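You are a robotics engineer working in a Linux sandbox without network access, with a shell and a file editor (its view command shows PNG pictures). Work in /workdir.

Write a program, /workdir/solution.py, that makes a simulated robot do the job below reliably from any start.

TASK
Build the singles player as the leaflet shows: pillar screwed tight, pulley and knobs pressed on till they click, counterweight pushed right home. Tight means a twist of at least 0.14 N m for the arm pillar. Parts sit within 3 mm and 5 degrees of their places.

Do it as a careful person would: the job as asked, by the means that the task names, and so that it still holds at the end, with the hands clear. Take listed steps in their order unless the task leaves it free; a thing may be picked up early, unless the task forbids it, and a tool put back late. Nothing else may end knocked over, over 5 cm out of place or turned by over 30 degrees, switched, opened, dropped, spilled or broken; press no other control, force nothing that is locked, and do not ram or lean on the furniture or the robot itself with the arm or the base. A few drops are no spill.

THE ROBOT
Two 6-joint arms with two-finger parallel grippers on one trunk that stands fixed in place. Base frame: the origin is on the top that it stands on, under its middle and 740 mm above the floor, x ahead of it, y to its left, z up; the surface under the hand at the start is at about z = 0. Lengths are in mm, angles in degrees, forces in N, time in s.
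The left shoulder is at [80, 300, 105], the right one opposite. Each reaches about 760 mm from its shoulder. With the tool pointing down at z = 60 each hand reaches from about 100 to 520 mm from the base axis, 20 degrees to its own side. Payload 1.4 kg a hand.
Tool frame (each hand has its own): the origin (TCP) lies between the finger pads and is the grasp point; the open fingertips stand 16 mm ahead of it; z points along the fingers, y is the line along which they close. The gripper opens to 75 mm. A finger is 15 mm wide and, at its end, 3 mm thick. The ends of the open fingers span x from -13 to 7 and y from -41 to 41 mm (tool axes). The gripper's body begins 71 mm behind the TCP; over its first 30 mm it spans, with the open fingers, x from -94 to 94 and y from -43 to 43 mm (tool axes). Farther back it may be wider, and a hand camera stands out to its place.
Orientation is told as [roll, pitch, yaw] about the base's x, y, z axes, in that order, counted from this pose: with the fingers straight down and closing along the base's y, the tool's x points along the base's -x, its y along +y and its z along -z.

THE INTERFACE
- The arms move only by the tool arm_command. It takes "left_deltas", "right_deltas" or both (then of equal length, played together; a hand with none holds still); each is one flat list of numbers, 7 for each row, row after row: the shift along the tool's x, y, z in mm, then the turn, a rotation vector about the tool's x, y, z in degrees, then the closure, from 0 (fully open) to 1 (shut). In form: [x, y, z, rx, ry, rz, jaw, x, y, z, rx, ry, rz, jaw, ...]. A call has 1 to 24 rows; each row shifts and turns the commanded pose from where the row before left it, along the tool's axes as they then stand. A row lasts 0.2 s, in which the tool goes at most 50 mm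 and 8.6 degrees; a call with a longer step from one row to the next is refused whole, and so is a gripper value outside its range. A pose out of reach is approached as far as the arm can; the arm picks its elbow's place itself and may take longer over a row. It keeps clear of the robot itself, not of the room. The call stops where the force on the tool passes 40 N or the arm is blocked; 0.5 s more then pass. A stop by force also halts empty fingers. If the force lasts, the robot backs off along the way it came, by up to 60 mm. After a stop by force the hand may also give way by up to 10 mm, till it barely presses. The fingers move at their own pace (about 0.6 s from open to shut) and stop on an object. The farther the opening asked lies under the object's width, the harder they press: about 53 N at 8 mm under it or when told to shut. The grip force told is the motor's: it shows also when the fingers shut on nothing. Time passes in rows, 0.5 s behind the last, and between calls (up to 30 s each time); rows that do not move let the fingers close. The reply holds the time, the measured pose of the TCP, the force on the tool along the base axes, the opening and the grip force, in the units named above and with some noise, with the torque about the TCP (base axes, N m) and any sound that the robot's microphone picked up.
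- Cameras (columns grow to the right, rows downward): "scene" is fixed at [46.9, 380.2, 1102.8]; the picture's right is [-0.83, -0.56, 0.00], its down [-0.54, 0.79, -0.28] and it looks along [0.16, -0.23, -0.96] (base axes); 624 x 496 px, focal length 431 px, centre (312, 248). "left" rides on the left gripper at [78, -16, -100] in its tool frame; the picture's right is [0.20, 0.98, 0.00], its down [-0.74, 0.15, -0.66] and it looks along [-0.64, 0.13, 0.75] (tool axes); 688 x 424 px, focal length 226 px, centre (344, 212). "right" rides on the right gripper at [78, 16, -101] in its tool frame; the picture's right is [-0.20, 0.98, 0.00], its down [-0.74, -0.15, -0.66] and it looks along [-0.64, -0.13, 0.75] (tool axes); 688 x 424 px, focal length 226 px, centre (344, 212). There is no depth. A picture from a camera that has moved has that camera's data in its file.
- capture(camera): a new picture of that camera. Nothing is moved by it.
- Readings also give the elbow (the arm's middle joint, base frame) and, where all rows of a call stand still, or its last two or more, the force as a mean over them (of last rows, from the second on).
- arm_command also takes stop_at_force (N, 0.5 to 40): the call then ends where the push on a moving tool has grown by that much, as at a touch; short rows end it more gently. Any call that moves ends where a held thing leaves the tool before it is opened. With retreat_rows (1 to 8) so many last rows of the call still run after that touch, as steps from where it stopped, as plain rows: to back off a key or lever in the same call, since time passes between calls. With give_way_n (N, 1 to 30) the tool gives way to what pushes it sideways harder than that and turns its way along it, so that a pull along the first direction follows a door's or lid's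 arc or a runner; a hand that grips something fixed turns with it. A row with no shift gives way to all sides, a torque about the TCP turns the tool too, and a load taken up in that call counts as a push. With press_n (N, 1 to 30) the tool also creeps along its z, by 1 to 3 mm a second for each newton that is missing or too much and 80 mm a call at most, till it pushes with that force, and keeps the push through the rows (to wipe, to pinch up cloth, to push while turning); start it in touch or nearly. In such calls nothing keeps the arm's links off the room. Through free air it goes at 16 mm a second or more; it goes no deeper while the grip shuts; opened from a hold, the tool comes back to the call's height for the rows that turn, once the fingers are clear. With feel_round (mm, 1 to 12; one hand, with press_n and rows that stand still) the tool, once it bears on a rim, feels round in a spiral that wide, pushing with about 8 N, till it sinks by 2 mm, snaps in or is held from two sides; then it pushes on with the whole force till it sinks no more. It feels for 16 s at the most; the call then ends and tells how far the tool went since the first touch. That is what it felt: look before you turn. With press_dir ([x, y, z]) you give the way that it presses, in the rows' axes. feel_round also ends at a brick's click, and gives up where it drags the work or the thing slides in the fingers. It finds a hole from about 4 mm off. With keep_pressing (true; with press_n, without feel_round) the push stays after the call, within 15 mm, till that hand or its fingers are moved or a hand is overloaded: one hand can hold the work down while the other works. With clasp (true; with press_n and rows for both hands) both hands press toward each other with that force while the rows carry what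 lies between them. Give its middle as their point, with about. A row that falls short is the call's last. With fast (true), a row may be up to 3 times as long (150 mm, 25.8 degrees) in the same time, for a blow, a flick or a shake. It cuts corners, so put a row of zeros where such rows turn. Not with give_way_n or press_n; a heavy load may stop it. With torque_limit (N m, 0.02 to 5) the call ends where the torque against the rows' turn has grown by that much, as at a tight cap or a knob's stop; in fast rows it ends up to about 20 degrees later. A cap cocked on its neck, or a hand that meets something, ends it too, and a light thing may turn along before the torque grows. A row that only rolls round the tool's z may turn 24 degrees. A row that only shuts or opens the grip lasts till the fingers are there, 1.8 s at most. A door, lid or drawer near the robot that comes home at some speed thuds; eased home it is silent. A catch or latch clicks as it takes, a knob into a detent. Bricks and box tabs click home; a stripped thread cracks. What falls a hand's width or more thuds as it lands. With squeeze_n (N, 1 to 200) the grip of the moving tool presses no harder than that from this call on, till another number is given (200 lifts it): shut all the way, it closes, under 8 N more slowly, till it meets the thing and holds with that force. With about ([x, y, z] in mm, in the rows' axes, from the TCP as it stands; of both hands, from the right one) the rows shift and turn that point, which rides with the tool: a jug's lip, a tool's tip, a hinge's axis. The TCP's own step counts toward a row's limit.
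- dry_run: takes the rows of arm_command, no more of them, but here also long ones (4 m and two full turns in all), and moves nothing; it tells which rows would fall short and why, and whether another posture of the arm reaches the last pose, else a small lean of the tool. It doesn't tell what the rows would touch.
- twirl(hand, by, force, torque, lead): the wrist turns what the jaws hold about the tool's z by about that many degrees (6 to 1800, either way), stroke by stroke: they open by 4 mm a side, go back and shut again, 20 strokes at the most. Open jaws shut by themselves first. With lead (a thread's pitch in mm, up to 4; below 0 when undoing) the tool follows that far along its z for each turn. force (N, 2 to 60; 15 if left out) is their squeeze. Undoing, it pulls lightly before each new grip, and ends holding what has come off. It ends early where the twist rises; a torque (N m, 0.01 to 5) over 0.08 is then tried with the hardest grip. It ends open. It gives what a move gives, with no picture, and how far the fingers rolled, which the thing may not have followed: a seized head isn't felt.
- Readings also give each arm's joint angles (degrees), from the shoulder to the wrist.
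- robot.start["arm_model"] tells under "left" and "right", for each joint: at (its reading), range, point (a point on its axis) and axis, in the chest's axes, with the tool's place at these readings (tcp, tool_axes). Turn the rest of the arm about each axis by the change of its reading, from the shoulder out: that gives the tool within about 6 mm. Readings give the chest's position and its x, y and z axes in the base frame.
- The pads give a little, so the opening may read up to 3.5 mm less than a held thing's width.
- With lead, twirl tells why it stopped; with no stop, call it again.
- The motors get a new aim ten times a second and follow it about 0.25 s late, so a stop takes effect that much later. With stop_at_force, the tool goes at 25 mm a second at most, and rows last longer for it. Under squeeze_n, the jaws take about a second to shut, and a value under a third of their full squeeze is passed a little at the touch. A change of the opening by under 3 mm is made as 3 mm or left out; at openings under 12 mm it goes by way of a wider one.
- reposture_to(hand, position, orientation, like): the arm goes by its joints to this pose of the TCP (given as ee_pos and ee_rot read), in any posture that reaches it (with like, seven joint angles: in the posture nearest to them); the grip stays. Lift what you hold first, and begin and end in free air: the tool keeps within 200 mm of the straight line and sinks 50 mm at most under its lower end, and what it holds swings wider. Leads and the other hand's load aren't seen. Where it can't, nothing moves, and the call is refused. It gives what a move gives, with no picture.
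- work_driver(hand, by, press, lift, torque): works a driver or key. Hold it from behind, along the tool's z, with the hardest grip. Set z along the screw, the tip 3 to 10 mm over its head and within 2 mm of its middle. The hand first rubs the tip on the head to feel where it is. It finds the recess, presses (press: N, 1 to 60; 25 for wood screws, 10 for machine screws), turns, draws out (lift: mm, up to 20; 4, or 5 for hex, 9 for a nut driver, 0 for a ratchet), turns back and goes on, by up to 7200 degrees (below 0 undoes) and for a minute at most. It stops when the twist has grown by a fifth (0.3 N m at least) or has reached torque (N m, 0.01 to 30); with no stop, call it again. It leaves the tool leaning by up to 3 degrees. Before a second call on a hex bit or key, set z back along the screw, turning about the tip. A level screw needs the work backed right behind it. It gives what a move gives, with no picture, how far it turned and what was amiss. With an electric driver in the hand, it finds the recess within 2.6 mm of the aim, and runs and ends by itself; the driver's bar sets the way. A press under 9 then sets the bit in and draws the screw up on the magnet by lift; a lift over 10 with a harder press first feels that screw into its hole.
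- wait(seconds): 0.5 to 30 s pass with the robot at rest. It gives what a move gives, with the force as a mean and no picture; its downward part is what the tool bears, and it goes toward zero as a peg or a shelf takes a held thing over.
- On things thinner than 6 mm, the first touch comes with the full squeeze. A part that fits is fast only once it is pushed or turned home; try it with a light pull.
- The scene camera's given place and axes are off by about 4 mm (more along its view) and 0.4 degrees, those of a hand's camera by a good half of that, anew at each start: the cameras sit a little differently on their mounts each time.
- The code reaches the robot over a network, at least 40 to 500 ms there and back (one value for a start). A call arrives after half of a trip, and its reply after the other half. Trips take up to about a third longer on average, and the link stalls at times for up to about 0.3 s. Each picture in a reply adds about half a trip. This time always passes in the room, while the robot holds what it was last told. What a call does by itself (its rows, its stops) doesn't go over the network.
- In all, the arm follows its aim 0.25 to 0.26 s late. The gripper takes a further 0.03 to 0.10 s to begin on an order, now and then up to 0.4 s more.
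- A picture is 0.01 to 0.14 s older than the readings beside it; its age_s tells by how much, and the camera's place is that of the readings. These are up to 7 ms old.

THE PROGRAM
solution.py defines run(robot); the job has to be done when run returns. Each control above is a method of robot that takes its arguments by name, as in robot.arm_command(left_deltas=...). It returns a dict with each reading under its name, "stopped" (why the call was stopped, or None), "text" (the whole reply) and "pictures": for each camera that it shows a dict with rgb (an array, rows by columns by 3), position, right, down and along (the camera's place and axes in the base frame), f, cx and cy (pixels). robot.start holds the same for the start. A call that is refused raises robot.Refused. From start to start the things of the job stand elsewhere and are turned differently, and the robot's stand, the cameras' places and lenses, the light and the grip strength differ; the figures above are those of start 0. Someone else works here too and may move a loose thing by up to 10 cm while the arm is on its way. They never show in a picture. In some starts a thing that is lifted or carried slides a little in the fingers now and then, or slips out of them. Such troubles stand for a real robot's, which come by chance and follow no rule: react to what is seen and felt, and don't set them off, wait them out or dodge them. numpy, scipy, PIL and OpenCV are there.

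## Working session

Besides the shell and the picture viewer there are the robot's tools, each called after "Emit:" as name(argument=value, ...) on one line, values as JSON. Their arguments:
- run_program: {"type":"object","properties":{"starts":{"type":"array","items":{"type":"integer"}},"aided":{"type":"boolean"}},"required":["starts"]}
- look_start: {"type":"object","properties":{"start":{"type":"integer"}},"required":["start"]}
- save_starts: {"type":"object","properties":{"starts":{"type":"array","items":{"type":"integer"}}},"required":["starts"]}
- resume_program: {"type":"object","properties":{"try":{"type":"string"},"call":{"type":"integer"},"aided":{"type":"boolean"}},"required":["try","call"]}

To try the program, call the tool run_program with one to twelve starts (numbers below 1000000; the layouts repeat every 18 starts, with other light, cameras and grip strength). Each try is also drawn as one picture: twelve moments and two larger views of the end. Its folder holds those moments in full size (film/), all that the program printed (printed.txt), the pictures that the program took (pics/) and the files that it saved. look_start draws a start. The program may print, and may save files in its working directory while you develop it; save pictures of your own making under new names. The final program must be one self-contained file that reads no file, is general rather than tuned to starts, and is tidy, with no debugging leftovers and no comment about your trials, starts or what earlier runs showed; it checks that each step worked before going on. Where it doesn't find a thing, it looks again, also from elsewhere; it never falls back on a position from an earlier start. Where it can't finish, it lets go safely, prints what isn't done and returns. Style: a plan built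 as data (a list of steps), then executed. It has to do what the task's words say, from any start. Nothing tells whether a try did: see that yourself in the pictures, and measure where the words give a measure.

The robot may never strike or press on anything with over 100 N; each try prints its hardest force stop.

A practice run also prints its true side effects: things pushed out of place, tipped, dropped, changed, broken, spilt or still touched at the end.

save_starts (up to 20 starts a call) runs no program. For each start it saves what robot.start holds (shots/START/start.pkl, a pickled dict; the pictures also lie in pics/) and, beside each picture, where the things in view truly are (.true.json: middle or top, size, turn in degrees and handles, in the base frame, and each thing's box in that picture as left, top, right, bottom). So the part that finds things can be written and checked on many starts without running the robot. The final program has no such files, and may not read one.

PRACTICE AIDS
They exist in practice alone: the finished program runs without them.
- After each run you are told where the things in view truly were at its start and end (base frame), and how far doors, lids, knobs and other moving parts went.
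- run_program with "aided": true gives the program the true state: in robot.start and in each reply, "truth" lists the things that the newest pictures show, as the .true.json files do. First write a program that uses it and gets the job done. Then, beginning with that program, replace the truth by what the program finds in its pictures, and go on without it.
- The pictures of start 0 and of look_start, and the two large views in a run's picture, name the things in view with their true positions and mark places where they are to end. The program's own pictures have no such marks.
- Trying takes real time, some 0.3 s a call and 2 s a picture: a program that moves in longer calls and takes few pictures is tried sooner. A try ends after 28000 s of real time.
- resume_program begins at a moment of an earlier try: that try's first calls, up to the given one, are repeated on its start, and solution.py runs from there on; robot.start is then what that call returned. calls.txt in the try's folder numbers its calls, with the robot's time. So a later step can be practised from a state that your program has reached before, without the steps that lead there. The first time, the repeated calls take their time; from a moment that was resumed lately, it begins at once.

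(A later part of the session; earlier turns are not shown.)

```bash
cd /workdir; cat src/e_cell.py
```

```text
# ---------------------------------------------------------------- the work cell: what stands where, and ways through it

FLAT = (12, 12, .01, .01, .01, 3)       # the spread for a thing that lies level at a known height
GROUND = ('table', 'blue')
Sighting = namedtuple('Sighting', 'view name pose weight support')


def joint_path(arm, stations, step, swing):
    """Joint angles from station to station, slowing down at each."""
    path = []
    for a, b in zip(stations, stations[1:]):
        points = np.array([arm.frames(a + (b - a) * t)[-1][:3, 3] for t in np.linspace(0, 1, 4)])
        n = int(max(norm(np.diff(points, axis=0)).sum() / step, norm(b - a) / swing)) + 2
        t = np.arange(1, n + 1) / n
        path += list(a + (b - a) * (t - .12 * np.sin(2 * np.pi * t))[:, None])
    return path


def raised(arm, q, lift):
    """A posture like q with the hand higher; it draws in and tips outward as the joints demand."""
    foot, _, _, wrist, _ = arm.frames(q)
    out, _, up = unmove(foot, wrist[:3, 3]) + (-20, 0, lift)
    angles = arm.elbow(min(out, np.sqrt(max(500 ** 2 - up ** 2, 0))), up)
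    return np.clip(np.r_[q[0], angles, q[1:4].sum() - angles.sum(), q[4:]], LOW + 2, HIGH - 2)


class Cell:
    def __init__(self, robot):
        self.robot = robot
        self.sounds = []        # the snaps and pops of the present step
        self.arms = [Arm(robot, name, self.sounds) for name in ('left', 'right')]
        self.mat = self.plinth = self.leaflet = None
        self.loose = {}         # where the parts lie that are not built in
        self.built = []         # the steps that are done
        self.views = []         # the pictures that serve the calibration
        self.random = np.random.default_rng(0)

    def other(self, arm):
        return self.arms[arm is self.arms[0]]

    def assembly(self):
        return [solid for step in self.built for solid in placed(step.part.solids, self.plinth @ step.seat)]

    def fixtures(self):
        return [*placed(PLINTH, self.plinth), *self.assembly(), *placed(CRADLE, self.mat),
                *placed(LEAFLET, self.leaflet), *MAST, *FOOT_PLATES]

    def things(self, but=None):
        """The solids of all that stands on the mat and the table."""
        return self.fixtures() + [solid for part, X in self.loose.items() if part is not but
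                                  for solid in placed(part.solids, X)]

    def on_mat(self, points):
        """How far inside the mat's edge these points lie."""
        beyond = abs(unmove(self.mat, points)[..., :2]) - MAT[0].posts[0]
        return MAT[0].rounded - norm(np.maximum(beyond, 0)) - np.minimum(beyond.max(-1), 0)

    def ground(self, points):
        """The height of what a thing would rest on, at or under these points."""
        spots = np.asarray(points) * (1, 1, 0)
        return np.select([PLINTH[0].moved(self.plinth).gap(spots + 30 * UP) < 0,
                          CRADLE[0].moved(self.mat).gap(spots + 10 * UP) < 0, self.on_mat(spots) > 0],
                         [PLINTH_TOP, CRADLE_BED, MAT_TOP])

    def laid(self, part, attitude, spot):
        """The part's pose if it rests in that attitude with its middle over the spot."""
        X = shift(*spot[:2] - part.middle(attitude)[:2]) @ attitude
        return shift(z=float(self.ground(part.middle(X))) - part.lowest(X)) @ X

    def propped(self, part, X):
        """The pose in which the part, tipping downhill from X, leans on whatever stands higher under it."""
        for _ in range(2):
            dots = dots_of(placed(part.solids, X))
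            middle, floor = dots.mean(0), self.ground(dots)
            if np.ptp(floor) == 0:
                break
            plane = np.c_[np.ones(len(dots)), (dots - middle)[:, :2]]
            lift, *slope = linprog([1, *-5 * unit(floor @ plane[:, 1:])], -plane, dots[:, 2] - floor,
                                   bounds=[(None, None), (-.7, .7), (-.7, .7)]).x
            tip = twist([0, 0, lift, *np.degrees(np.arctan([slope[1], -slope[0], 0]))])
            X = shift(*middle) @ tip @ shift(*-middle) @ X
        return X

    def lies_low(self, part, X):
        """Whether the part lies level on the table or the mat, not on the plinth or on other things."""
        return abs(X[2, :3]).max() > .999 and part.lowest(X) < CRADLE_BED + 2

    def off_edge(self, part, X, margin):
        """Whether the part keeps that far from the mat's edge."""
        inside = self.on_mat(dots_of(placed(part.solids, X)))
        return inside.min() > margin or inside.max() < -margin

    def obstacles(self, arm, but=None, parked=False):
        other = [solid.grown(15) for solid in sum(self.other(arm).body(PARKED if parked else None), [])]
        return Obstacles([TABLE, *placed(MAT, self.mat), *self.things(but), *other])

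    def room(self, arm, q, obstacles, enough, load=(), width=None):
        """The least gap between the arm, with what it holds, and all else."""
        hand, links = arm.body(q, width)
        load, own = placed(load, arm.tool(q)), Obstacles(links[:2])
        least = obstacles.room(hand + load + links[1:], enough)
        return least if least < 0 else min(own.room(load, least), own.room(hand, least - LEEWAY, -LEEWAY) + LEEWAY)

    def route(self, arm, goal, load=(), margin=14.):
        """Stations in joint space that lead to the goal clear of everything."""
        obstacles, ends = self.obstacles(arm), (arm.q, goal)
        spots = [arm.tool(q)[:3, 3] for q in ends]
        snug = [self.room(arm, q, obstacles, margin, load) - 1.5 for q in ends]

        def free(stations, margin):
            path = joint_path(arm, stations, 9, 2.5)
            for i in np.argsort(np.arange(len(path)) % 5, kind='stable'):
                at = arm.tool(path[i])[:3, 3]
                need = min(margin, *(gap + max(0, norm(at - spot) - 35) / 4 for gap, spot in zip(snug, spots)))
                if self.room(arm, path[i], obstacles, need, load) < need:
                    return False
            return arm.allows(path, len(path) - 2)

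        def arches():
            for lift in (0, 20, 45, 80, 130, 190):
                top = max(spot[2] for spot in spots) + lift
                for lifts in ((lift, lift), [top - spot[2] for spot in spots]):
                    yield [arm.q, *(raised(arm, q, up) for q, up in zip(ends, lifts) if up > 1), goal]

        def detours():
            for _ in range(60):
                first, last = (raised(arm, q, self.random.uniform(20, 200)) for q in ends)
                between = self.random.normal(np.r_[(first[0] + last[0]) / 2, PARKED[1:]], (15, 15, 20, 15, 20, 50))
                yield [arm.q, first, np.clip(between, LOW + 3, HIGH - 3), last, goal]

        for ways, share in ((arches, 1), (arches, .6), (detours, .6), (arches, .3), (detours, .3)):
            for stations in ways():
                if free(stations, margin * share):
                    return stations
        raise Trouble(f'the {arm.name} arm finds no free way')

    def travel(self, arm, goal, load=(), margin=14.):
        if not arm.drive(joint_path(arm, self.route(arm, goal, load, margin), 36, 7)):
            raise Trouble(f'the {arm.name} arm was stopped on its way')

    def park(self, arm):
        if abs(arm.q - PARKED).max() > 3:
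            self.travel(arm, PARKED)

    def look(self, arm):
        return arm.look(sum(self.other(arm).body(), []))

    def overview(self):
        view = Camera(self.robot, 'scene').capture()
        view.screens = [solid for arm in self.arms for solid in sum(arm.body(), [])]
        return view

    # Finding the big things

    def find_flat(self, views, solids, against, z, spread, turns):
        """Where a big thing of one colour lies, from the patch of that colour."""
        proofs = [(view.eye, *view.evidence(solids[0].colour, against, 7)) for view in views]
        spots = np.vstack([eye + (far - eye)[votes > 0] * ((z - eye[2]) / (far[votes > 0, 2:] - eye[2]))
                           for eye, far, votes in proofs])
        if len(spots) < 20:
            raise Trouble(f'nothing {solids[0].colour} is in sight')

        def score(v):
            solid = solids[0].moved(shift(v[0], v[1], z) @ rz(v[2]))
            return sum(votes[solid.hides(eye, far)].sum() for eye, far, votes in proofs)

        x, y, yaw = max((best_of(score, (*np.median(spots, axis=0)[:2], yaw), spread) for yaw in turns), key=score)
        return shift(x, y, z) @ rz(yaw)

    def find_leaflet(self, views):
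        proofs = [(view.eye, *view.evidence('white', GROUND + ('black',), 9)) for view in views]

        def pose(v):
            return levelled(self.mat, 0) @ shift(183 + np.clip(v[0], -25, 25), v[1]) @ rz(np.clip(v[2], -5, 5))

        def score(v):
            solid = LEAFLET[0].moved(pose(v))
            return sum(votes[solid.hides(eye, far)].sum() for eye, far, votes in proofs)

        self.leaflet = pose(best_of(score, (0, 0, 0), (5, 70, 1))) @ shift(-6)     # rather too near than too far

    def get_bearings(self):
        """Lifts the arms, looks about, and finds the mat, the plinth and the leaflet roughly."""
        for arm in self.arms:
            arm.drive(joint_path(arm, [arm.q, raised(arm, arm.q, 90), np.r_[arm.q[0], PARKED[1:]]], 36, 7))
        for azimuth in (35, -5, PARKED[0]):
            for arm in self.arms:
                arm.drive(joint_path(arm, [arm.q, np.r_[azimuth, PARKED[1:]]], 36, 7))
                self.views.append(self.look(arm))
        views = [*self.views, self.overview()]
        self.mat = self.find_flat(views, MAT, ['table'], MAT_TOP, (25, 70, 4), (0,))
        self.plinth = self.find_flat(views, PLINTH, GROUND, PLINTH_TOP, (30, 30, 20), (0, 60, 120))
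        self.find_leaflet(views)

    # Calibration

    def lookouts(self, arm):
        """Many postures that keep the hand high, each with its camera's pose."""
        found = []
        for q in self.random.uniform((-110, -45, 50, 25, 50, -112), (110, 45, 130, 85, 130, 112), (9000, 6)):
            tool = arm.tool(q)
            camera = tool @ arm.mount
            if 140 < tool[2, 3] < 300 and tool[2, 2] < -.65 and camera[2, 2] < -.45 and camera[2, 3] > 200:
                found.append((q, camera))
        return found

    @staticmethod
    def in_frame(camera, points):
        """Which points a hand's camera at that pose has in its picture, past the gripper."""
        p = unmove(camera, points)
        across, down = abs(p[..., 0]) / np.maximum(p[..., 2], 1), p[..., 1] / np.maximum(p[..., 2], 1)
        return (across < 1.4) & (abs(down) < .86) & ((down < -.15) | (across > .9))

    def calibration_postures(self, arm, count):
        """Postures as unlike as can be that all show the plinth from nearby."""
        corners = move(self.plinth, [(x, y, 0) for x in (-125, 0, 125) for y in (-100, 0, 100)])
        rated = sorted(self.lookouts(arm), key=lambda pair: norm(pair[1][:3, 3] - self.plinth[:3, 3])
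                       - 45 * self.in_frame(pair[1], corners).sum())
        obstacles = self.obstacles(arm, parked=True)
        pool = np.array(list(itertools.islice(
            (q for q, _ in rated if self.room(arm, q, obstacles, 45) >= 45 and not arm.cramped(q)), 150)))
        chosen = [pool[0]]
        while len(chosen) < count:
            apart = [norm((pool - q) / (1.5, 1, 1, 1, 1, 3)) for q in chosen]
            chosen.append(pool[np.argmax(np.min(apart, axis=0))])
        return sorted(chosen, key=lambda q: q[5])

    def sighting(self, view, name, rough):
        """The plinth's or the mat's pose in a picture's own frame, with the weight that it deserves."""
        solids, X = {'plinth': (PLINTH, self.plinth), 'mat': (MAT, self.mat)}[name]
        screens = placed(PLINTH[:1] * (name == 'mat'), self.plinth) + placed(LEAFLET, self.leaflet) + MAST
        if rough:
            far, votes = view.evidence('brown', GROUND, 9)

            def tried(v, X=X):
                return view.T @ twist(np.r_[0, 0, 0, v[:3]]) @ inv(view.T) @ shift(*v[3:5]) @ X @ rz(v[5])

            usual = np.array([3, 3, 3, 12, 12, 4])
            X = tried(best_of(lambda v: votes[solids[0].moved(tried(v)).hides(view.eye, far)].sum()
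                              - np.square(v / usual).sum(), 0 * usual, usual))
        spread = (12, 12, 12, 2, 2, 2) if rough else (5, 5, 5, 1, 1, 1)
        seen = fit([view], solids, X, spread, view.T, screens=screens)
        scatter = np.linalg.inv(seen.info + 1e-5 * np.eye(6)) + np.diag(np.repeat((.5, .15), 3) ** 2)
        return Sighting(view, name, inv(view.T) @ seen.pose, np.linalg.cholesky(np.linalg.inv(scatter)).T,
                        seen.support * (seen.count > 60))

    def adjust(self, sightings):
        """Finds the arms' errors and the plinth's and mat's places that explain the sightings best."""
        sightings = [seen for seen in sightings if seen.support > .45]
        if len({seen.view.arm for seen in sightings}) < 2:
            raise Trouble('the plinth was not seen well enough')

        def unpack(x):
            return ({arm: x[14 * i:14 * i + 14] for i, arm in enumerate(self.arms)},
                    {'plinth': shift(*x[28:30], PLINTH_TOP) @ rz(x[30]), 'mat': shift(*x[31:33], MAT_TOP) @ rz(x[33])})

        def misses(x):
            errors, marks = unpack(x)
            out = [weight @ untwist(inv(view.arm.tool(view.q, errors[view.arm]) @ view.arm.mount)
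                                    @ marks[name] @ inv(pose)) for view, name, pose, weight, _ in sightings]
            out = [miss / np.sqrt(1 + norm(miss) / 6) for miss in out]
            for arm in self.arms:
                drift = arm.tool(arm.home, errors[arm]) - arm.frames(arm.home)[-1]
                out += [(errors[arm] - USUAL_ERRORS) / ERROR_SPREAD, drift[:3, 3] / 4]
            return np.concatenate(out)

        start = np.concatenate([*(arm.errors for arm in self.arms),
                                *((X[0, 3], X[1, 3], heading(X[:, 0])) for X in (self.plinth, self.mat))])
        errors, marks = unpack(least_squares(misses, start, x_scale='jac', ftol=1e-4).x)
        self.plinth, self.mat = marks['plinth'], marks['mat']
        for arm in self.arms:
            arm.errors = errors[arm]
        for view in self.views:
            view.arm.aim_view(view)

    def calibrate(self):
        for arm in self.arms:
            for q in self.calibration_postures(arm, 6):
                self.travel(arm, q, margin=40)
                self.views.append(self.look(arm))
            self.travel(arm, PARKED, margin=40)
        self.work_out_errors()

    def work_out_errors(self):
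        for arm in self.arms:
            arm.find_mount([view for view in self.views if view.arm is arm])
        for view in self.views:
            view.arm.aim_view(view)
        either_way = []
        for self.plinth in (self.plinth, self.plinth @ rz(180)):
            either_way.append((self.plinth, [self.sighting(view, 'plinth', True) for view in self.views]))
        self.plinth, sightings = max(either_way, key=lambda way: sum(seen.support for seen in way[1]))
        self.adjust(sightings)
        self.mat = self.find_flat(self.views[::2], MAT, ['table'], MAT_TOP, (25, 70, 4), (0,))
        self.mat = fit(self.views[::2], MAT, self.mat, FLAT, screens=self.things()).pose
        self.find_leaflet(self.views)
        for _ in range(2):
            self.adjust([self.sighting(view, name, False) for view in self.views for name in ('plinth', 'mat')])
```

```bash
cd /workdir; cat src/f_find.py src/g_plan.py
```

```text
# ---------------------------------------------------------------- finding the loose parts

SEARCH_ORDER = [PLATTER, TONE_ARM, HUB, ADAPTER, IDLER, BEARING, VOLUME_KNOB, SPEED_KNOB, PULLEY, REST, WEIGHT, PILLAR]
Pattern = namedtuple('Pattern', 'ways steps levels colours weights')
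Find = namedtuple('Find', 'merit pose support')
MERIT = attrgetter('merit')
PLAUSIBLE, SURE = .56, .77      # merits of a find


def samples(solids, heights):
    """Points at these heights in the solids, which count for their colours, and round them, which count against."""
    dots = dots_of(solids)
    spans = (np.arange(low - 8, high + 8, 2.) for low, high in zip(dots.min(0)[:2], dots.max(0)))
    grid = np.array(list(itertools.product(*spans, heights)))
    gaps = np.array([solid.gap(grid) for solid in solids])
    colours = np.array([NAMES.index(solid.colour) for solid in solids])[gaps.argmin(0)]
    zones, present, rows = ((gaps.min(0) < -1, 1), (abs(gaps.min(0) - 5.5) < 2, -.7)), np.unique(colours), []
    for colour, (where, weight) in itertools.product(present, zones):
        points = np.random.default_rng(0).permutation(grid[where & (colours == colour)])[:80]
        rows += [(*point, colour, weight / len(points) / len(present)) for point in points]
    rows = np.array(rows)
    return rows[:, :3], rows[:, 3].astype(int), rows[:, 4]


class Chart:
    """The colours that the pictures agree on, on a grid at two heights over the ground."""
    PITCH, LEVELS = 2.5, (4., 12.)

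    def __init__(self, cell, views, spots):
        self.corner = spots.min(0)[:2] - 110
        counts = ((np.ptp(spots, axis=0)[:2] + 220) / self.PITCH).astype(int)
        flat = self.corner + self.PITCH * np.moveaxis(np.indices(counts), 0, -1)
        floor = np.dstack([flat, cell.ground(np.dstack([flat, 0 * flat[..., 0]]))])
        self.points = np.array([floor + level * UP for level in self.LEVELS])
        points, screens = self.points.reshape(-1, 3), cell.fixtures()
        votes = np.zeros((len(points), len(NAMES)), np.float32)
        on_table = (abs(points[:, 1] - cell.mat[1, 3]) < TABLE_END) & (points[:, 0] > -55)
        for view in views:
            near = np.flatnonzero(on_table & (norm(points - view.eye) < 600))
            near = near[view.sees(points[near], screens)]
            u, v = view.pixels(points[near]).round().astype(int).T
            votes[near, view.names[v, u]] += np.square(300 / norm(points[near] - view.eye))
        self.shares = (votes @ LIKENESS / (votes.sum(1, keepdims=True) + .1)).reshape(*self.points.shape[:3], -1)

    def blank(self, solids):
        """Wipes out what these solids account for."""
        for solid in solids:
            near = norm(self.points - solid.centre) < solid.radius + 4
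            near[near] = solid.gap(self.points[near]) < 4
            self.shares[near] = 0

    def pattern(self, part, attitude):
        """The part's samples as steps on the grid, for each of its turns."""
        X = shift(*-part.middle(attitude)[:2], -part.lowest(attitude)) @ attitude
        points, colours, weights = samples(placed(part.solids, X), self.LEVELS)
        turns = [rz(yaw) for yaw in part.yaws(attitude, 5 if part.folds else 15)]
        steps = np.array([np.round(move(T, points)[:, :2] / self.PITCH) for T in turns]).astype(int)
        return Pattern([T @ attitude for T in turns], steps, np.searchsorted(self.LEVELS, points[:, 2]), colours, weights)

    def rough_match(self, pattern):
        """How well the pattern matches at each cell, on average over its turns."""
        reach, match = abs(pattern.steps).max(), 0
        for level, colour in set(zip(pattern.levels, pattern.colours)):
            own = (pattern.levels == level) & (pattern.colours == colour)
            kernel = np.zeros((2 * reach + 1,) * 2, np.float32)
            np.add.at(kernel, tuple(np.moveaxis(pattern.steps[:, own] + reach, -1, 0)), pattern.weights[own])
            match += cv2.filter2D(self.shares[level, ..., colour], -1, kernel, borderType=cv2.BORDER_CONSTANT)
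        return match / len(pattern.ways)

    def best_turns(self, pattern, cells):
        """The turns of the pattern that match best at any of these cells, as (score, attitude, spot)."""
        at = np.clip(cells[:, None] + pattern.steps[:, None], 0, np.array(self.shares.shape[1:3]) - 1)
        scores = self.shares[pattern.levels, at[..., 0], at[..., 1], pattern.colours] @ pattern.weights
        best = scores.max(1)
        tops = [k for k in np.argsort(-best) if best[k] >= max(best[k - 1], best[(k + 1) % len(best)])][:3]
        return [(best[k], pattern.ways[k], self.corner + self.PITCH * cells[scores[k].argmax()]) for k in tops]

    def guesses(self, part):
        """The likeliest places of the part, each as a list of the attitudes and spots to try there."""
        patterns = [self.pattern(part, attitude) for attitude in part.attitudes()]
        match = np.max([self.rough_match(pattern) for pattern in patterns], axis=0)
        peaks = np.argwhere((match == cv2.dilate(match, np.ones((11, 11)))) & (match > max(.02, .3 * match.max())))
        around, places = np.array(list(itertools.product(range(-3, 4), repeat=2))), []
        for peak in sorted(peaks, key=lambda peak: -match[tuple(peak)])[:30]:
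            options = [option for pattern in patterns for option in self.best_turns(pattern, peak + around)]
            top = max(score for score, _, _ in options)
            places.append((top, [(way, spot) for score, way, spot in options if score > .7 * top]))
        return [options for top, options in sorted(places, key=lambda place: -place[0]) if top > .1]


class Finder(Cell):
    def open_spots(self):
        """A grid over the table, where a part might lie."""
        spots = np.array(list(itertools.product(range(-50, 560, 30), range(-570, 571, 30), [0.])))
        spots += np.c_[0 * spots[:, 0], self.mat[1, 3] + 0 * spots[:, 0], 0 * spots[:, 0]]
        spots[:, 2] = self.ground(spots) + 10
        return spots[np.min([solid.gap(spots) for solid in self.fixtures()], axis=0) > 6]

    def clearness(self, arm, q, spots):
        """How well the arm's camera shows each spot from that posture, from 0 to 1."""
        camera = arm.tool(q) @ arm.mount
        rays = unmove(camera, spots)
        steep = (camera[2, 3] - spots[:, 2]) / norm(rays)
        worth = self.in_frame(camera, spots) * np.minimum(330 / norm(rays) * np.minimum(steep + .3, 1), 1) ** 3
        seen = np.flatnonzero(worth > .1)
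        for solid in [*placed(PLINTH[:1], self.plinth), *MAST, *arm.body(q)[1][:2], self.other(arm).body(PARKED)[1][0]]:
            worth[seen] *= ~solid.hides(camera[:3, 3], spots[seen], 8)
        return worth

    def survey(self, spots, known=()):
        """Takes pictures till each spot has been seen well from two places, counting the known ones."""
        lack = 1.3 - sum(self.clearness(view.arm, view.q, spots) for view in known) * np.ones(len(spots))
        offers = [(arm, q, self.clearness(arm, q, spots)) for arm in self.arms for q, _ in self.lookouts(arm)]
        obstacles, chosen = {arm: self.obstacles(arm, parked=True) for arm in self.arms}, []
        while len(chosen) < 14:
            gains = [np.minimum(worth, np.maximum(lack, 0)) @ np.maximum(lack, 0) for _, _, worth in offers]
            if max(gains) < min(1.5, len(spots) / 20):
                break
            arm, q, worth = offers.pop(np.argmax(gains))
            if self.room(arm, q, obstacles[arm], 45) >= 45 and not arm.cramped(q):
                chosen.append((arm, q))
                lack -= worth
        views = []
        for arm in self.arms:
            for q in sorted((q for own, q in chosen if own is arm), key=lambda q: q[0]):
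                self.park(self.other(arm))
                self.travel(arm, q, margin=40)
                views.append(self.look(arm))
        return views

    def refind_plinth(self):
        """Finds the plinth after it has been moved."""
        was = self.plinth
        views = self.survey(move(was, [(x, y, 12) for x in range(-210, 211, 60) for y in range(-180, 181, 60)]))
        rough = self.find_flat(views, PLINTH, GROUND, PLINTH_TOP, (30, 30, 20), heading(was[:, 0]) + np.r_[-60, 0, 60])
        model = PLINTH + placed(self.assembly(), inv(was))
        self.plinth = max((fit(views, model, rough @ rz(yaw), FLAT) for yaw in (0, 180)), key=SUPPORT).pose

    def rated(self, views, part, seen, screens):
        """A fit's merit, by the part's edges and by its colours."""
        contrasts = [view.contrast(placed(part.solids, seen.pose), screens) for view in views]
        contrasts = [value for value in contrasts if value is not None]
        return .65 * seen.support + .35 * np.mean(contrasts) if contrasts and seen.count >= 40 else 0.

    def unlikeliness(self, part, X):
        """What speaks against a pose: that the part is in something, reaches into the mat or overhangs it too far."""
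        dots, middle = dots_of(placed(part.solids, X)), part.middle(X)
        if min(solid.gap(middle) for solid in self.things(part)) < -3:
            return 1.
        low = dots[dots[:, 2] < MAT_TOP - 2]
        amiss = self.on_mat(low).max() if len(low) else -self.on_mat(middle)
        return .04 * np.clip(amiss - 1, 0, 5) + .03 * (X[2, 2] < .5)

    def settled(self, views, part, attitude, spot, rounds):
        """The part's best fit near the spot: lying flat, on either side of an edge, or leaning off it."""
        X, screens = self.laid(part, attitude, spot), self.things(part)

        def tried(start, spread, handicap=0.):
            seen = fit(views, part.solids, start, spread, None, rounds, screens, .02)
            Y = shift(z=part.lowest(start) - part.lowest(seen.pose)) @ seen.pose
            return Find(self.rated(views, part, seen, screens) - self.unlikeliness(part, Y) - handicap, Y, seen.support)

        floors = np.unique(self.ground(circle(7, 0, 6) + part.middle(X)))
        flat = max((tried(shift(z=floor - part.lowest(X)) @ X, (6, 6, .5, .05, .05, 10)) for floor in floors), key=MERIT)
        leaning = [self.propped(part, Y) for Y in (X, flat.pose)]
        return max([flat, *(tried(Y, (6, 6, 2.5, 6, 6, 10), .03) for Y in leaning if norm(Y[2, :3] - X[2, :3]) > .02)],
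                   key=MERIT)

    def perched(self, views, part, X, spread):
        """The part's best fit near X if it rests on other things, at whatever height and slant."""
        things = self.things(part)
        seen = fit(views, part.solids, X, spread, screens=things, swell=.005)
        gap = Obstacles([TABLE, *placed(MAT, self.mat), *things]).room(placed(part.solids, seen.pose), 9, -9)
        return Find((self.rated(views, part, seen, things) - .04) * (abs(gap) < 7), seen.pose, seen.support)

    @staticmethod
    def by_colour(views, part, X):
        """The pose near X, free in all directions, that matches the part's colours best."""
        solids, middle = placed(part.solids, X), part.middle(X)
        points, colours, weights = samples(solids, np.arange(part.lowest(X) + 2, dots_of(solids)[:, 2].max(), 3))

        def pose(v):
            return shift(*middle) @ twist(v) @ shift(*-middle)

        def score(v):
            pixels = [np.clip(view.pixels(move(pose(v), points)), 0, view.size - 1).round().astype(int) for view in views]
            return sum(LIKENESS[view.names[at[:, 1], at[:, 0]], colours] @ weights for view, at in zip(views, pixels))

        return pose(best_of(score, (0, 0, 15, 0, 0, 0), (25, 25, 15, 12, 12, 30), 14, 300)) @ X

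    def nearest_views(self, views, point):
        showing = [view for view in views if view.sees(point[None], self.things())[0]]
        return sorted(showing, key=lambda view: norm(view.eye - point))[:4]

    def find(self, part, views, chart, hint=None):
        """The best of the fits at the places that the chart suggests; the weight is first looked for in its cradle."""
        best, places = Find(0., None, 0.), chart.guesses(part)
        cradle = [(levelled(self.mat, 0) @ ry(90), move(self.mat, CRADLE[0].centre))]
        for place in [cradle] * (part is WEIGHT) + places:
            nearest = self.nearest_views(views, part.middle(self.laid(part, *place[0])))
            best = max(best, *(self.settled(nearest, part, *guess, COARSE[2:6]) for guess in place), key=MERIT)
            if best.merit > (PLAUSIBLE if place is cradle else SURE):
                return best
        starts = [place[0] for place in places[:4]] + [(way, hint) for way in part.attitudes()[:2] if hint is not None]
        for X in (self.laid(part, *start) for start in starts if best.merit < PLAUSIBLE + .1):
            nearest = self.nearest_views(views, part.middle(X) + 40 * UP)
            best = max(best, self.perched(nearest, part, self.by_colour(nearest, part, X), (6, 6, 6, 6, 6, 8)), key=MERIT)
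        return best

    def seek(self, parts, around=None, known=()):
        """Looks for these parts, the large ones first: round the given point, and then all over the table."""
        for reach in [160] * (around is not None) + [None]:
            spots = self.open_spots()
            spots = spots[norm(spots - around * (1, 1, 0)) < reach] if reach else spots
            views, known = [*known, *self.survey(spots, known)], ()
            chart = Chart(self, views, spots)
            chart.blank([solid for part, X in self.loose.items() for solid in placed(part.solids, X)])
            for part in sorted(parts, key=SEARCH_ORDER.index):
                merit, X, _ = self.find(part, views, chart, around)
                if merit > PLAUSIBLE:
                    self.loose[part] = X
                    chart.blank(placed(part.solids, X))
            parts = [part for part in parts if part not in self.loose]
            if not parts:
                break

    def study(self, views, part):
        """Corrects a loose part's pose by close pictures; the worse it fits, the more widely it is tried."""
        X = self.loose[part]
        attitude, spot = untilted(X), part.middle(X)
        best = self.settled(views, part, attitude, spot, COARSE)
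        if not self.lies_low(part, X):
            best = max(best, self.perched(views, part, X, (5, 5, 2.5, 3, 3, 5)), key=MERIT)
        if best.merit < SURE:
            best = max(best, *(self.settled(views, part, attitude, spot + way, FINE[1:]) for way in circle(3.5, 0, 6)),
                       key=MERIT)
        for ways, wanted in (([attitude], 1 if part is REST else SURE - .04), (part.attitudes(), SURE - .08)):
            if best.merit < wanted:
                rival = max((self.settled(views, part, rz(yaw) @ way, spot, COARSE)
                             for way in ways for yaw in part.yaws(way, 30)), key=MERIT)
                best = rival if rival.merit > best.merit + .02 else best
        screens = self.things(part)
        seen = fit(views[-1:], part.solids, best.pose, (2, 2, .2, .1, .1, 2), None, FINE[1:], screens, .02)
        merit = self.rated(views[-1:], part, seen, screens) - .02
        if merit < PLAUSIBLE and (seen.support < .6 or merit < .4):        # shiny metal shows little colour
            raise Astray(f'the {part.name} is not where it was')
        self.loose[part] = seen.pose


# ---------------------------------------------------------------- planning grips and the way of a part to its seat

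SLACK = 11.         # how much wider than a part the fingers stand as they come and go
SNUG = .55          # the share of that, and of the other clearances, that has to do in a tight spot
HOVER = 42.         # how far above its grip the hand stops to look at a part
STANDOFF = 11.5     # how far short of the first touch it stops to look at a seat
AFAR = (0, 90, 75, 90, 0)       # a posture, but for its azimuth, with the hand well away from the robot
STEEPEST = np.cos(np.radians(54))
ACROSS = ry(-90)                # turns the tool to point at a part's axis from its x side
COST = attrgetter('cost')
Approach = namedtuple('Approach', 'way reach force')    # from where and how far the hand comes, and how hard it pushes
FROM_ABOVE = Approach(UP, HOVER, 0)


def bite(part, lean):
    """The tool's pose on a part, leaning so from its axis: as deep as what lies under the part allows."""
    low, high = part.band
    for height, depth in itertools.product((.5, .6, .7, .8), np.arange(5, 14.1, .5)):
        G = shift(z=low + (high - low) * (height if abs(lean) < 90 else 1 - height)) @ ry(lean + 180) @ shift(z=-depth)
        tips = move(G, FINGER)
        if ((abs(lean) > 60 or tips[:, 2].min() > low + 1.7) and (abs(lean) < 120 or tips[:, 2].max() < high - 1.7)
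                and (not 35 < abs(lean) < 145 or (-np.sign(lean) * tips[:, 0]).max() < part.width(0) / 2 - part.spare)):
            return G
    return None


def squared(part, X):
    """The pose of a round part, turned about its axis so that its y is level."""
    return X if part.folds or abs(X[2, 2]) > .9999 else X @ rz(heading(X[2, :2]))


@dataclass(eq=False)
class Hold:
    """One way for an arm to have a part at some pose."""
    arm: Arm
    pose: np.ndarray    # the part's
    grip: np.ndarray    # the tool's, in the part's frame
    width: float
    approach: Approach = FROM_ABOVE
    ease: float = 1.    # the share of the usual clearances that it has
    cost: float = 0.

    @property
    def tool(self):
        return self.pose @ self.grip

    def before(self, share=1.):
        """The tool's pose on its approach, at that share of the way back."""
        return shift(*self.approach.way * self.approach.reach * share) @ self.tool

    @property
    def opening(self):
        return min(OPEN, self.width + SLACK * self.ease)


class Planner:
    """Finds the next carry for a step: to the seat if that can be done, else to where the part can be taken anew."""

    def __init__(self, cell, step, shunned=()):
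        self.cell, self.step, self.part, self.shunned = cell, step, step.part, shunned
        self.obstacles = {arm: cell.obstacles(arm, self.part, parked=True) for arm in cell.arms}
        bites = ((lean, bite(self.part, lean)) for lean in np.arange(-172.5, 180.1, 7.5))
        self.bites = {lean: G for lean, G in bites if G is not None}
        self.fits, self.known, self.questions = cache(self.fits), {}, 0

    def fits(self, hold):
        """Whether the hand is clear there and on its approach."""
        arm, own, others = hold.arm, Obstacles(placed(self.part.solids, hold.pose)), self.obstacles[hold.arm]
        postures = []
        for share in (0, 1, .5):
            q = arm.solve(hold.before(share), 1.5 if share else 2.5)
            if q is None or q[2] < STRETCHED * hold.ease:
                return False
            hand, links = arm.body(q, hold.opening)
            for obstacles, movers, gap in ((others, hand[:2], 1), (own, hand, 2), (others, hand[2:], 5),
                                           (others, links[1:], 8), (Obstacles(links[:2]), hand, 2 - LEEWAY)):
                gap = min(gap, gap * hold.ease)
                if obstacles.room(movers, gap, gap) < gap:
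                    return False
            postures.append(q)
        there, above, between = postures
        last = [above, between, there, there + arm.strain_for(-hold.approach.way * hold.approach.force, there)]
        if (last[-1] < LOW).any() or (last[-1] > HIGH).any():
            return False
        inward = shift(*unit(arm.foot - hold.tool[:2, 3]) * LEEWAY * hold.ease)
        last += [np.clip(arm.solve(inward @ arm.tool(q), -np.inf), LOW + 1, HIGH - 1) for q in (there, above)]
        if not any(arm.cramped(q) for q in last):
            return True
        stations = [arm.q, np.r_[arm.q[0], AFAR], np.r_[above[0], AFAR], raised(arm, above, 60)]
        self.questions += 1
        return self.questions < 250 and arm.allows(
            [*(q for a, b in zip(stations, stations[1:]) for q in np.linspace(a, b, 5)[1:]), *last], len(last))

    def awkwardness(self, hold):
        """What speaks against a hold: joints near their limits, a lean, an earlier failure there."""
        arm, T, slack = hold.arm, hold.tool, np.inf
        for pose in (T, hold.before()):
            q = arm.solve(pose) if norm(pose[:2, 3] - arm.foot) < 680 else None
            if q is None:
                return np.inf
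            slack = np.minimum(slack, np.minimum(q - LOW, HIGH - q))
        failures = sum(norm(untwist(inv(bad) @ shift(z=bad[2, 3] - T[2, 3]) @ T)) < 25 for bad in self.shunned)
        return (1, 1, 3, 1, 1, 1) @ np.exp(-slack / 7) + 2 * abs(T[2, 1]) + 2 * (T[2, 0] + .15) ** 2 + 3 * failures

    def grips(self, leans, ease):
        """The ways to take the part, each as its kind, the tool's pose, the width and a cost."""
        part, length = self.part, self.part.band[1]
        for side in part.sides or range(0, 360, 15):
            for lean in leans or self.bites:
                grip = rz(side) @ self.bites[lean] @ shift(z=4 * (ease - 1))
                yield (lean, side * bool(part.folds)), grip, part.width(side), 0
            for flip in (90, -90) * (len(part.solids) == 1 and not leans):
                yield ('by its ends', flip), rz(side) @ shift(11.5, 0, length / 2) @ ACROSS @ rz(flip), length, 3

    def holds(self, poses, approach=FROM_ABOVE, leans=None, ease=1.):
        """The holds within reach for any of the poses (each comes with a cost): kind by kind, the cheapest first."""
        kinds = {}
        for (X, extra), (kind, grip, width, cost) in itertools.product(poses, self.grips(leans, ease)):
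            T = X @ grip
            for arm in self.cell.arms * bool(T[2, 2] < -STEEPEST and abs(T[2, 1]) < .6):
                hold = Hold(arm, X, grip, width, approach, ease)
                hold.cost = extra + cost + self.awkwardness(hold)
                if np.isfinite(hold.cost):
                    kinds.setdefault((arm.name, kind), []).append(hold)
        return {kind: sorted(holds, key=COST) for kind, holds in kinds.items()}

    def match(self, *choices):
        """The cheapest holds of one kind that fit, one from each choice; those that don't fit are struck off."""
        while True:
            rows = [[choice.get(kind) for choice in choices] for kind in choices[0]]
            row = min(filter(all, rows), key=lambda row: sum(holds[0].cost for holds in row), default=[])
            misfits = next((holds for holds in row if not self.fits(holds[0])), None)
            if misfits is None:
                return [holds[0] for holds in row]
            del misfits[0]

    def seatings(self):
        step, seat = self.step, self.cell.plinth @ self.step.seat
        poses = [(seat @ rz(360 * k / self.part.folds), 0) for k in range(self.part.folds)] or [(seat, 0)]
        for force, ease in itertools.product((step.force + 5, 0), (1, SNUG)):
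            holds = self.holds(poses, Approach(seat[:3, 2], step.travel + STANDOFF, force), ease=ease)
            if self.match(holds):
                return holds
        raise Trouble(f'no hand can get at the seat of the {self.part.name}')

    def strokes(self):
        """The holds, 10 degrees apart, of the longest clockwise stroke round the part in its seat."""
        seat, width, best = self.cell.plinth @ self.step.seat, self.part.width(0), (-1e9, [])
        for arm, lean in itertools.product(self.cell.arms, np.arange(-45, 46, 7.5)):
            holds = [Hold(arm, seat, rz(-side) @ self.bites[lean], width, Approach(UP, 24, 3)) for side in range(0, 360, 10)]
            fitting = [arm.solve(hold.tool, 5) is not None and self.fits(hold) for hold in holds]
            for first in np.flatnonzero(fitting):
                n = next(n for n in range(12) if n == 11 or not fitting[(first + n) % 36])
                stroke = (holds * 2)[first:first + n]
                swing = abs(np.diff([arm.solve(hold.tool) for hold in stroke], axis=0)).sum(0)
                best = max(best, (n - abs(lean) / 10 - swing[:5].sum() / 100, stroke), key=lambda pair: pair[0])
        if len(best[1]) < 3:
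            raise Trouble(f'no hand has room to turn the {self.part.name}')
        return best[1]

    def pinch(self, short):
        """A hold over the tube, one finger behind the weight, which is so far short, and one before the pivot."""
        X, holds = self.cell.plinth @ self.step.seat @ shift(z=short), []
        between = shift(21.3, 0, (WEIGHT_LENGTH - PIVOT_TO_WEIGHT - short) / 2) @ ACROSS
        for arm, side, flip in itertools.product(self.cell.arms, range(0, 360, 10), (90, -90)):
            hold = Hold(arm, X, rz(side) @ between @ rz(flip) @ shift(-1.7), OPEN, Approach(UP, 30, 0))
            if hold.tool[2, 2] < -.78:
                holds.append(replace(hold, cost=self.awkwardness(hold) + 8 * (1 + hold.tool[2, 2])))
        for ease, hold in itertools.product((1, SNUG), sorted(holds, key=COST)):
            if np.isfinite(hold.cost) and self.fits(replace(hold, ease=ease)):
                return hold
        raise Trouble(f'no hand has room to push the {self.part.name} home')

    def takings(self, X, ease=1.):
        key = X.tobytes(), ease
            self.known[key] = self.holds([(squared(self.part, X), 0)], ease=ease)

    def tippings(self, X):
        """The holds at which a round part is let go a little short of standing upright at X."""
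        key = X.tobytes()
            poses = [(X @ rz(yaw) @ ry(tilt), tilt / 8) for yaw in range(0, 360, 45) for tilt in (8, 16)]
            poses = [(shift(z=self.part.lowest(X) - self.part.lowest(Y)) @ Y, cost) for Y, cost in poses]
            self.known[key] = self.holds(poses if X[2, 2] > .99 and not self.part.folds else [],
                                         leans=[lean for lean in self.bites if 40 < abs(lean) < 70])

    def rests(self, start, attitude, any_turn=False):
        """Free places to put the part down in that attitude, the handiest first."""
        cell, part = self.cell, self.part
        feet = np.array([arm.foot for arm in cell.arms])
        near = [feet[np.argmin(norm(feet - X[:2, 3]))] for X in (start, cell.plinth @ self.step.seat)]
        spots = np.array(list(itertools.product(range(100, 460, 30), range(-600, 601, 30))), float)
        spots = spots[abs(spots[:, 1] - cell.mat[1, 3]) < TABLE_END - 60]
        awkward = sum(np.square((norm(spots - foot) - 320) / 60) for foot in near) + norm(spots - start[:2, 3]) / 200
        things, used = Obstacles(cell.things(part)), []
        yaws = range(0, 360, 45) if any_turn or attitude[2, 2] < .5 or part.folds else (0,)
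        for spot in spots[np.argsort(awkward)]:
            if len(used) < 10 and all(norm(spot - other) > 50 for other in used):
                poses = [cell.laid(part, rz(yaw) @ attitude, spot) for yaw in yaws]
                poses = [X for X in poses if cell.off_edge(part, X, 10) and things.room(placed(part.solids, X), 28) >= 28]
                used += [spot] * bool(poses)
                yield from poses

    def carry(self, takings, Y):
        return self.match(takings, self.takings(Y)) or self.match(takings, self.tippings(Y))

    def stopover(self, X, takings, seatings):
        """A carry to a place from which one more takes the part to its seat, or else two more."""
        attitudes = [ACROSS] if self.step.how == 'squeeze' else [EYE]
        if X[2, 2] < .7 and self.step.how != 'squeeze':
            attitudes.append(untilted(squared(self.part, X)) if X[2, 2] > -.7 else ACROSS)
        places, good = [Y for attitude in attitudes for Y in self.rests(X, attitude)], []
        for Y in places:
            if self.match(self.takings(Y), seatings):
                good.append(Y)
                if self.carry(takings, Y):
                    return self.carry(takings, Y)
        for Y in places:
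            if self.match(takings, self.takings(Y)) and any(self.carry(self.takings(Y), Z) for Z in good):
                return self.carry(takings, Y)
        return []

    def next_carry(self, X):
        """The holds at which to take the part and to let it go, and whether that is in its seat."""
        seatings = self.seatings()
        for ease in (1, SNUG):
            takings = self.takings(X, ease)
            direct = self.match(takings, seatings)
            carry = direct or self.match(takings) and self.stopover(X, takings, seatings)
            if carry:
                return *carry, bool(direct)
        raise Astray(f'no hand can take the {self.part.name} to its seat')

    def way_out(self, taken):
        """Where to put the part in hand down: where it was taken, if it lay well there."""
        if self.cell.lies_low(self.part, taken.pose):
            return taken
        for Y in self.rests(taken.pose, untilted(taken.pose), any_turn=True):
            if self.fits(replace(taken, pose=Y, approach=FROM_ABOVE)):
                return replace(taken, pose=Y)
        raise Trouble(f'there is no room to put the {self.part.name} down')
```

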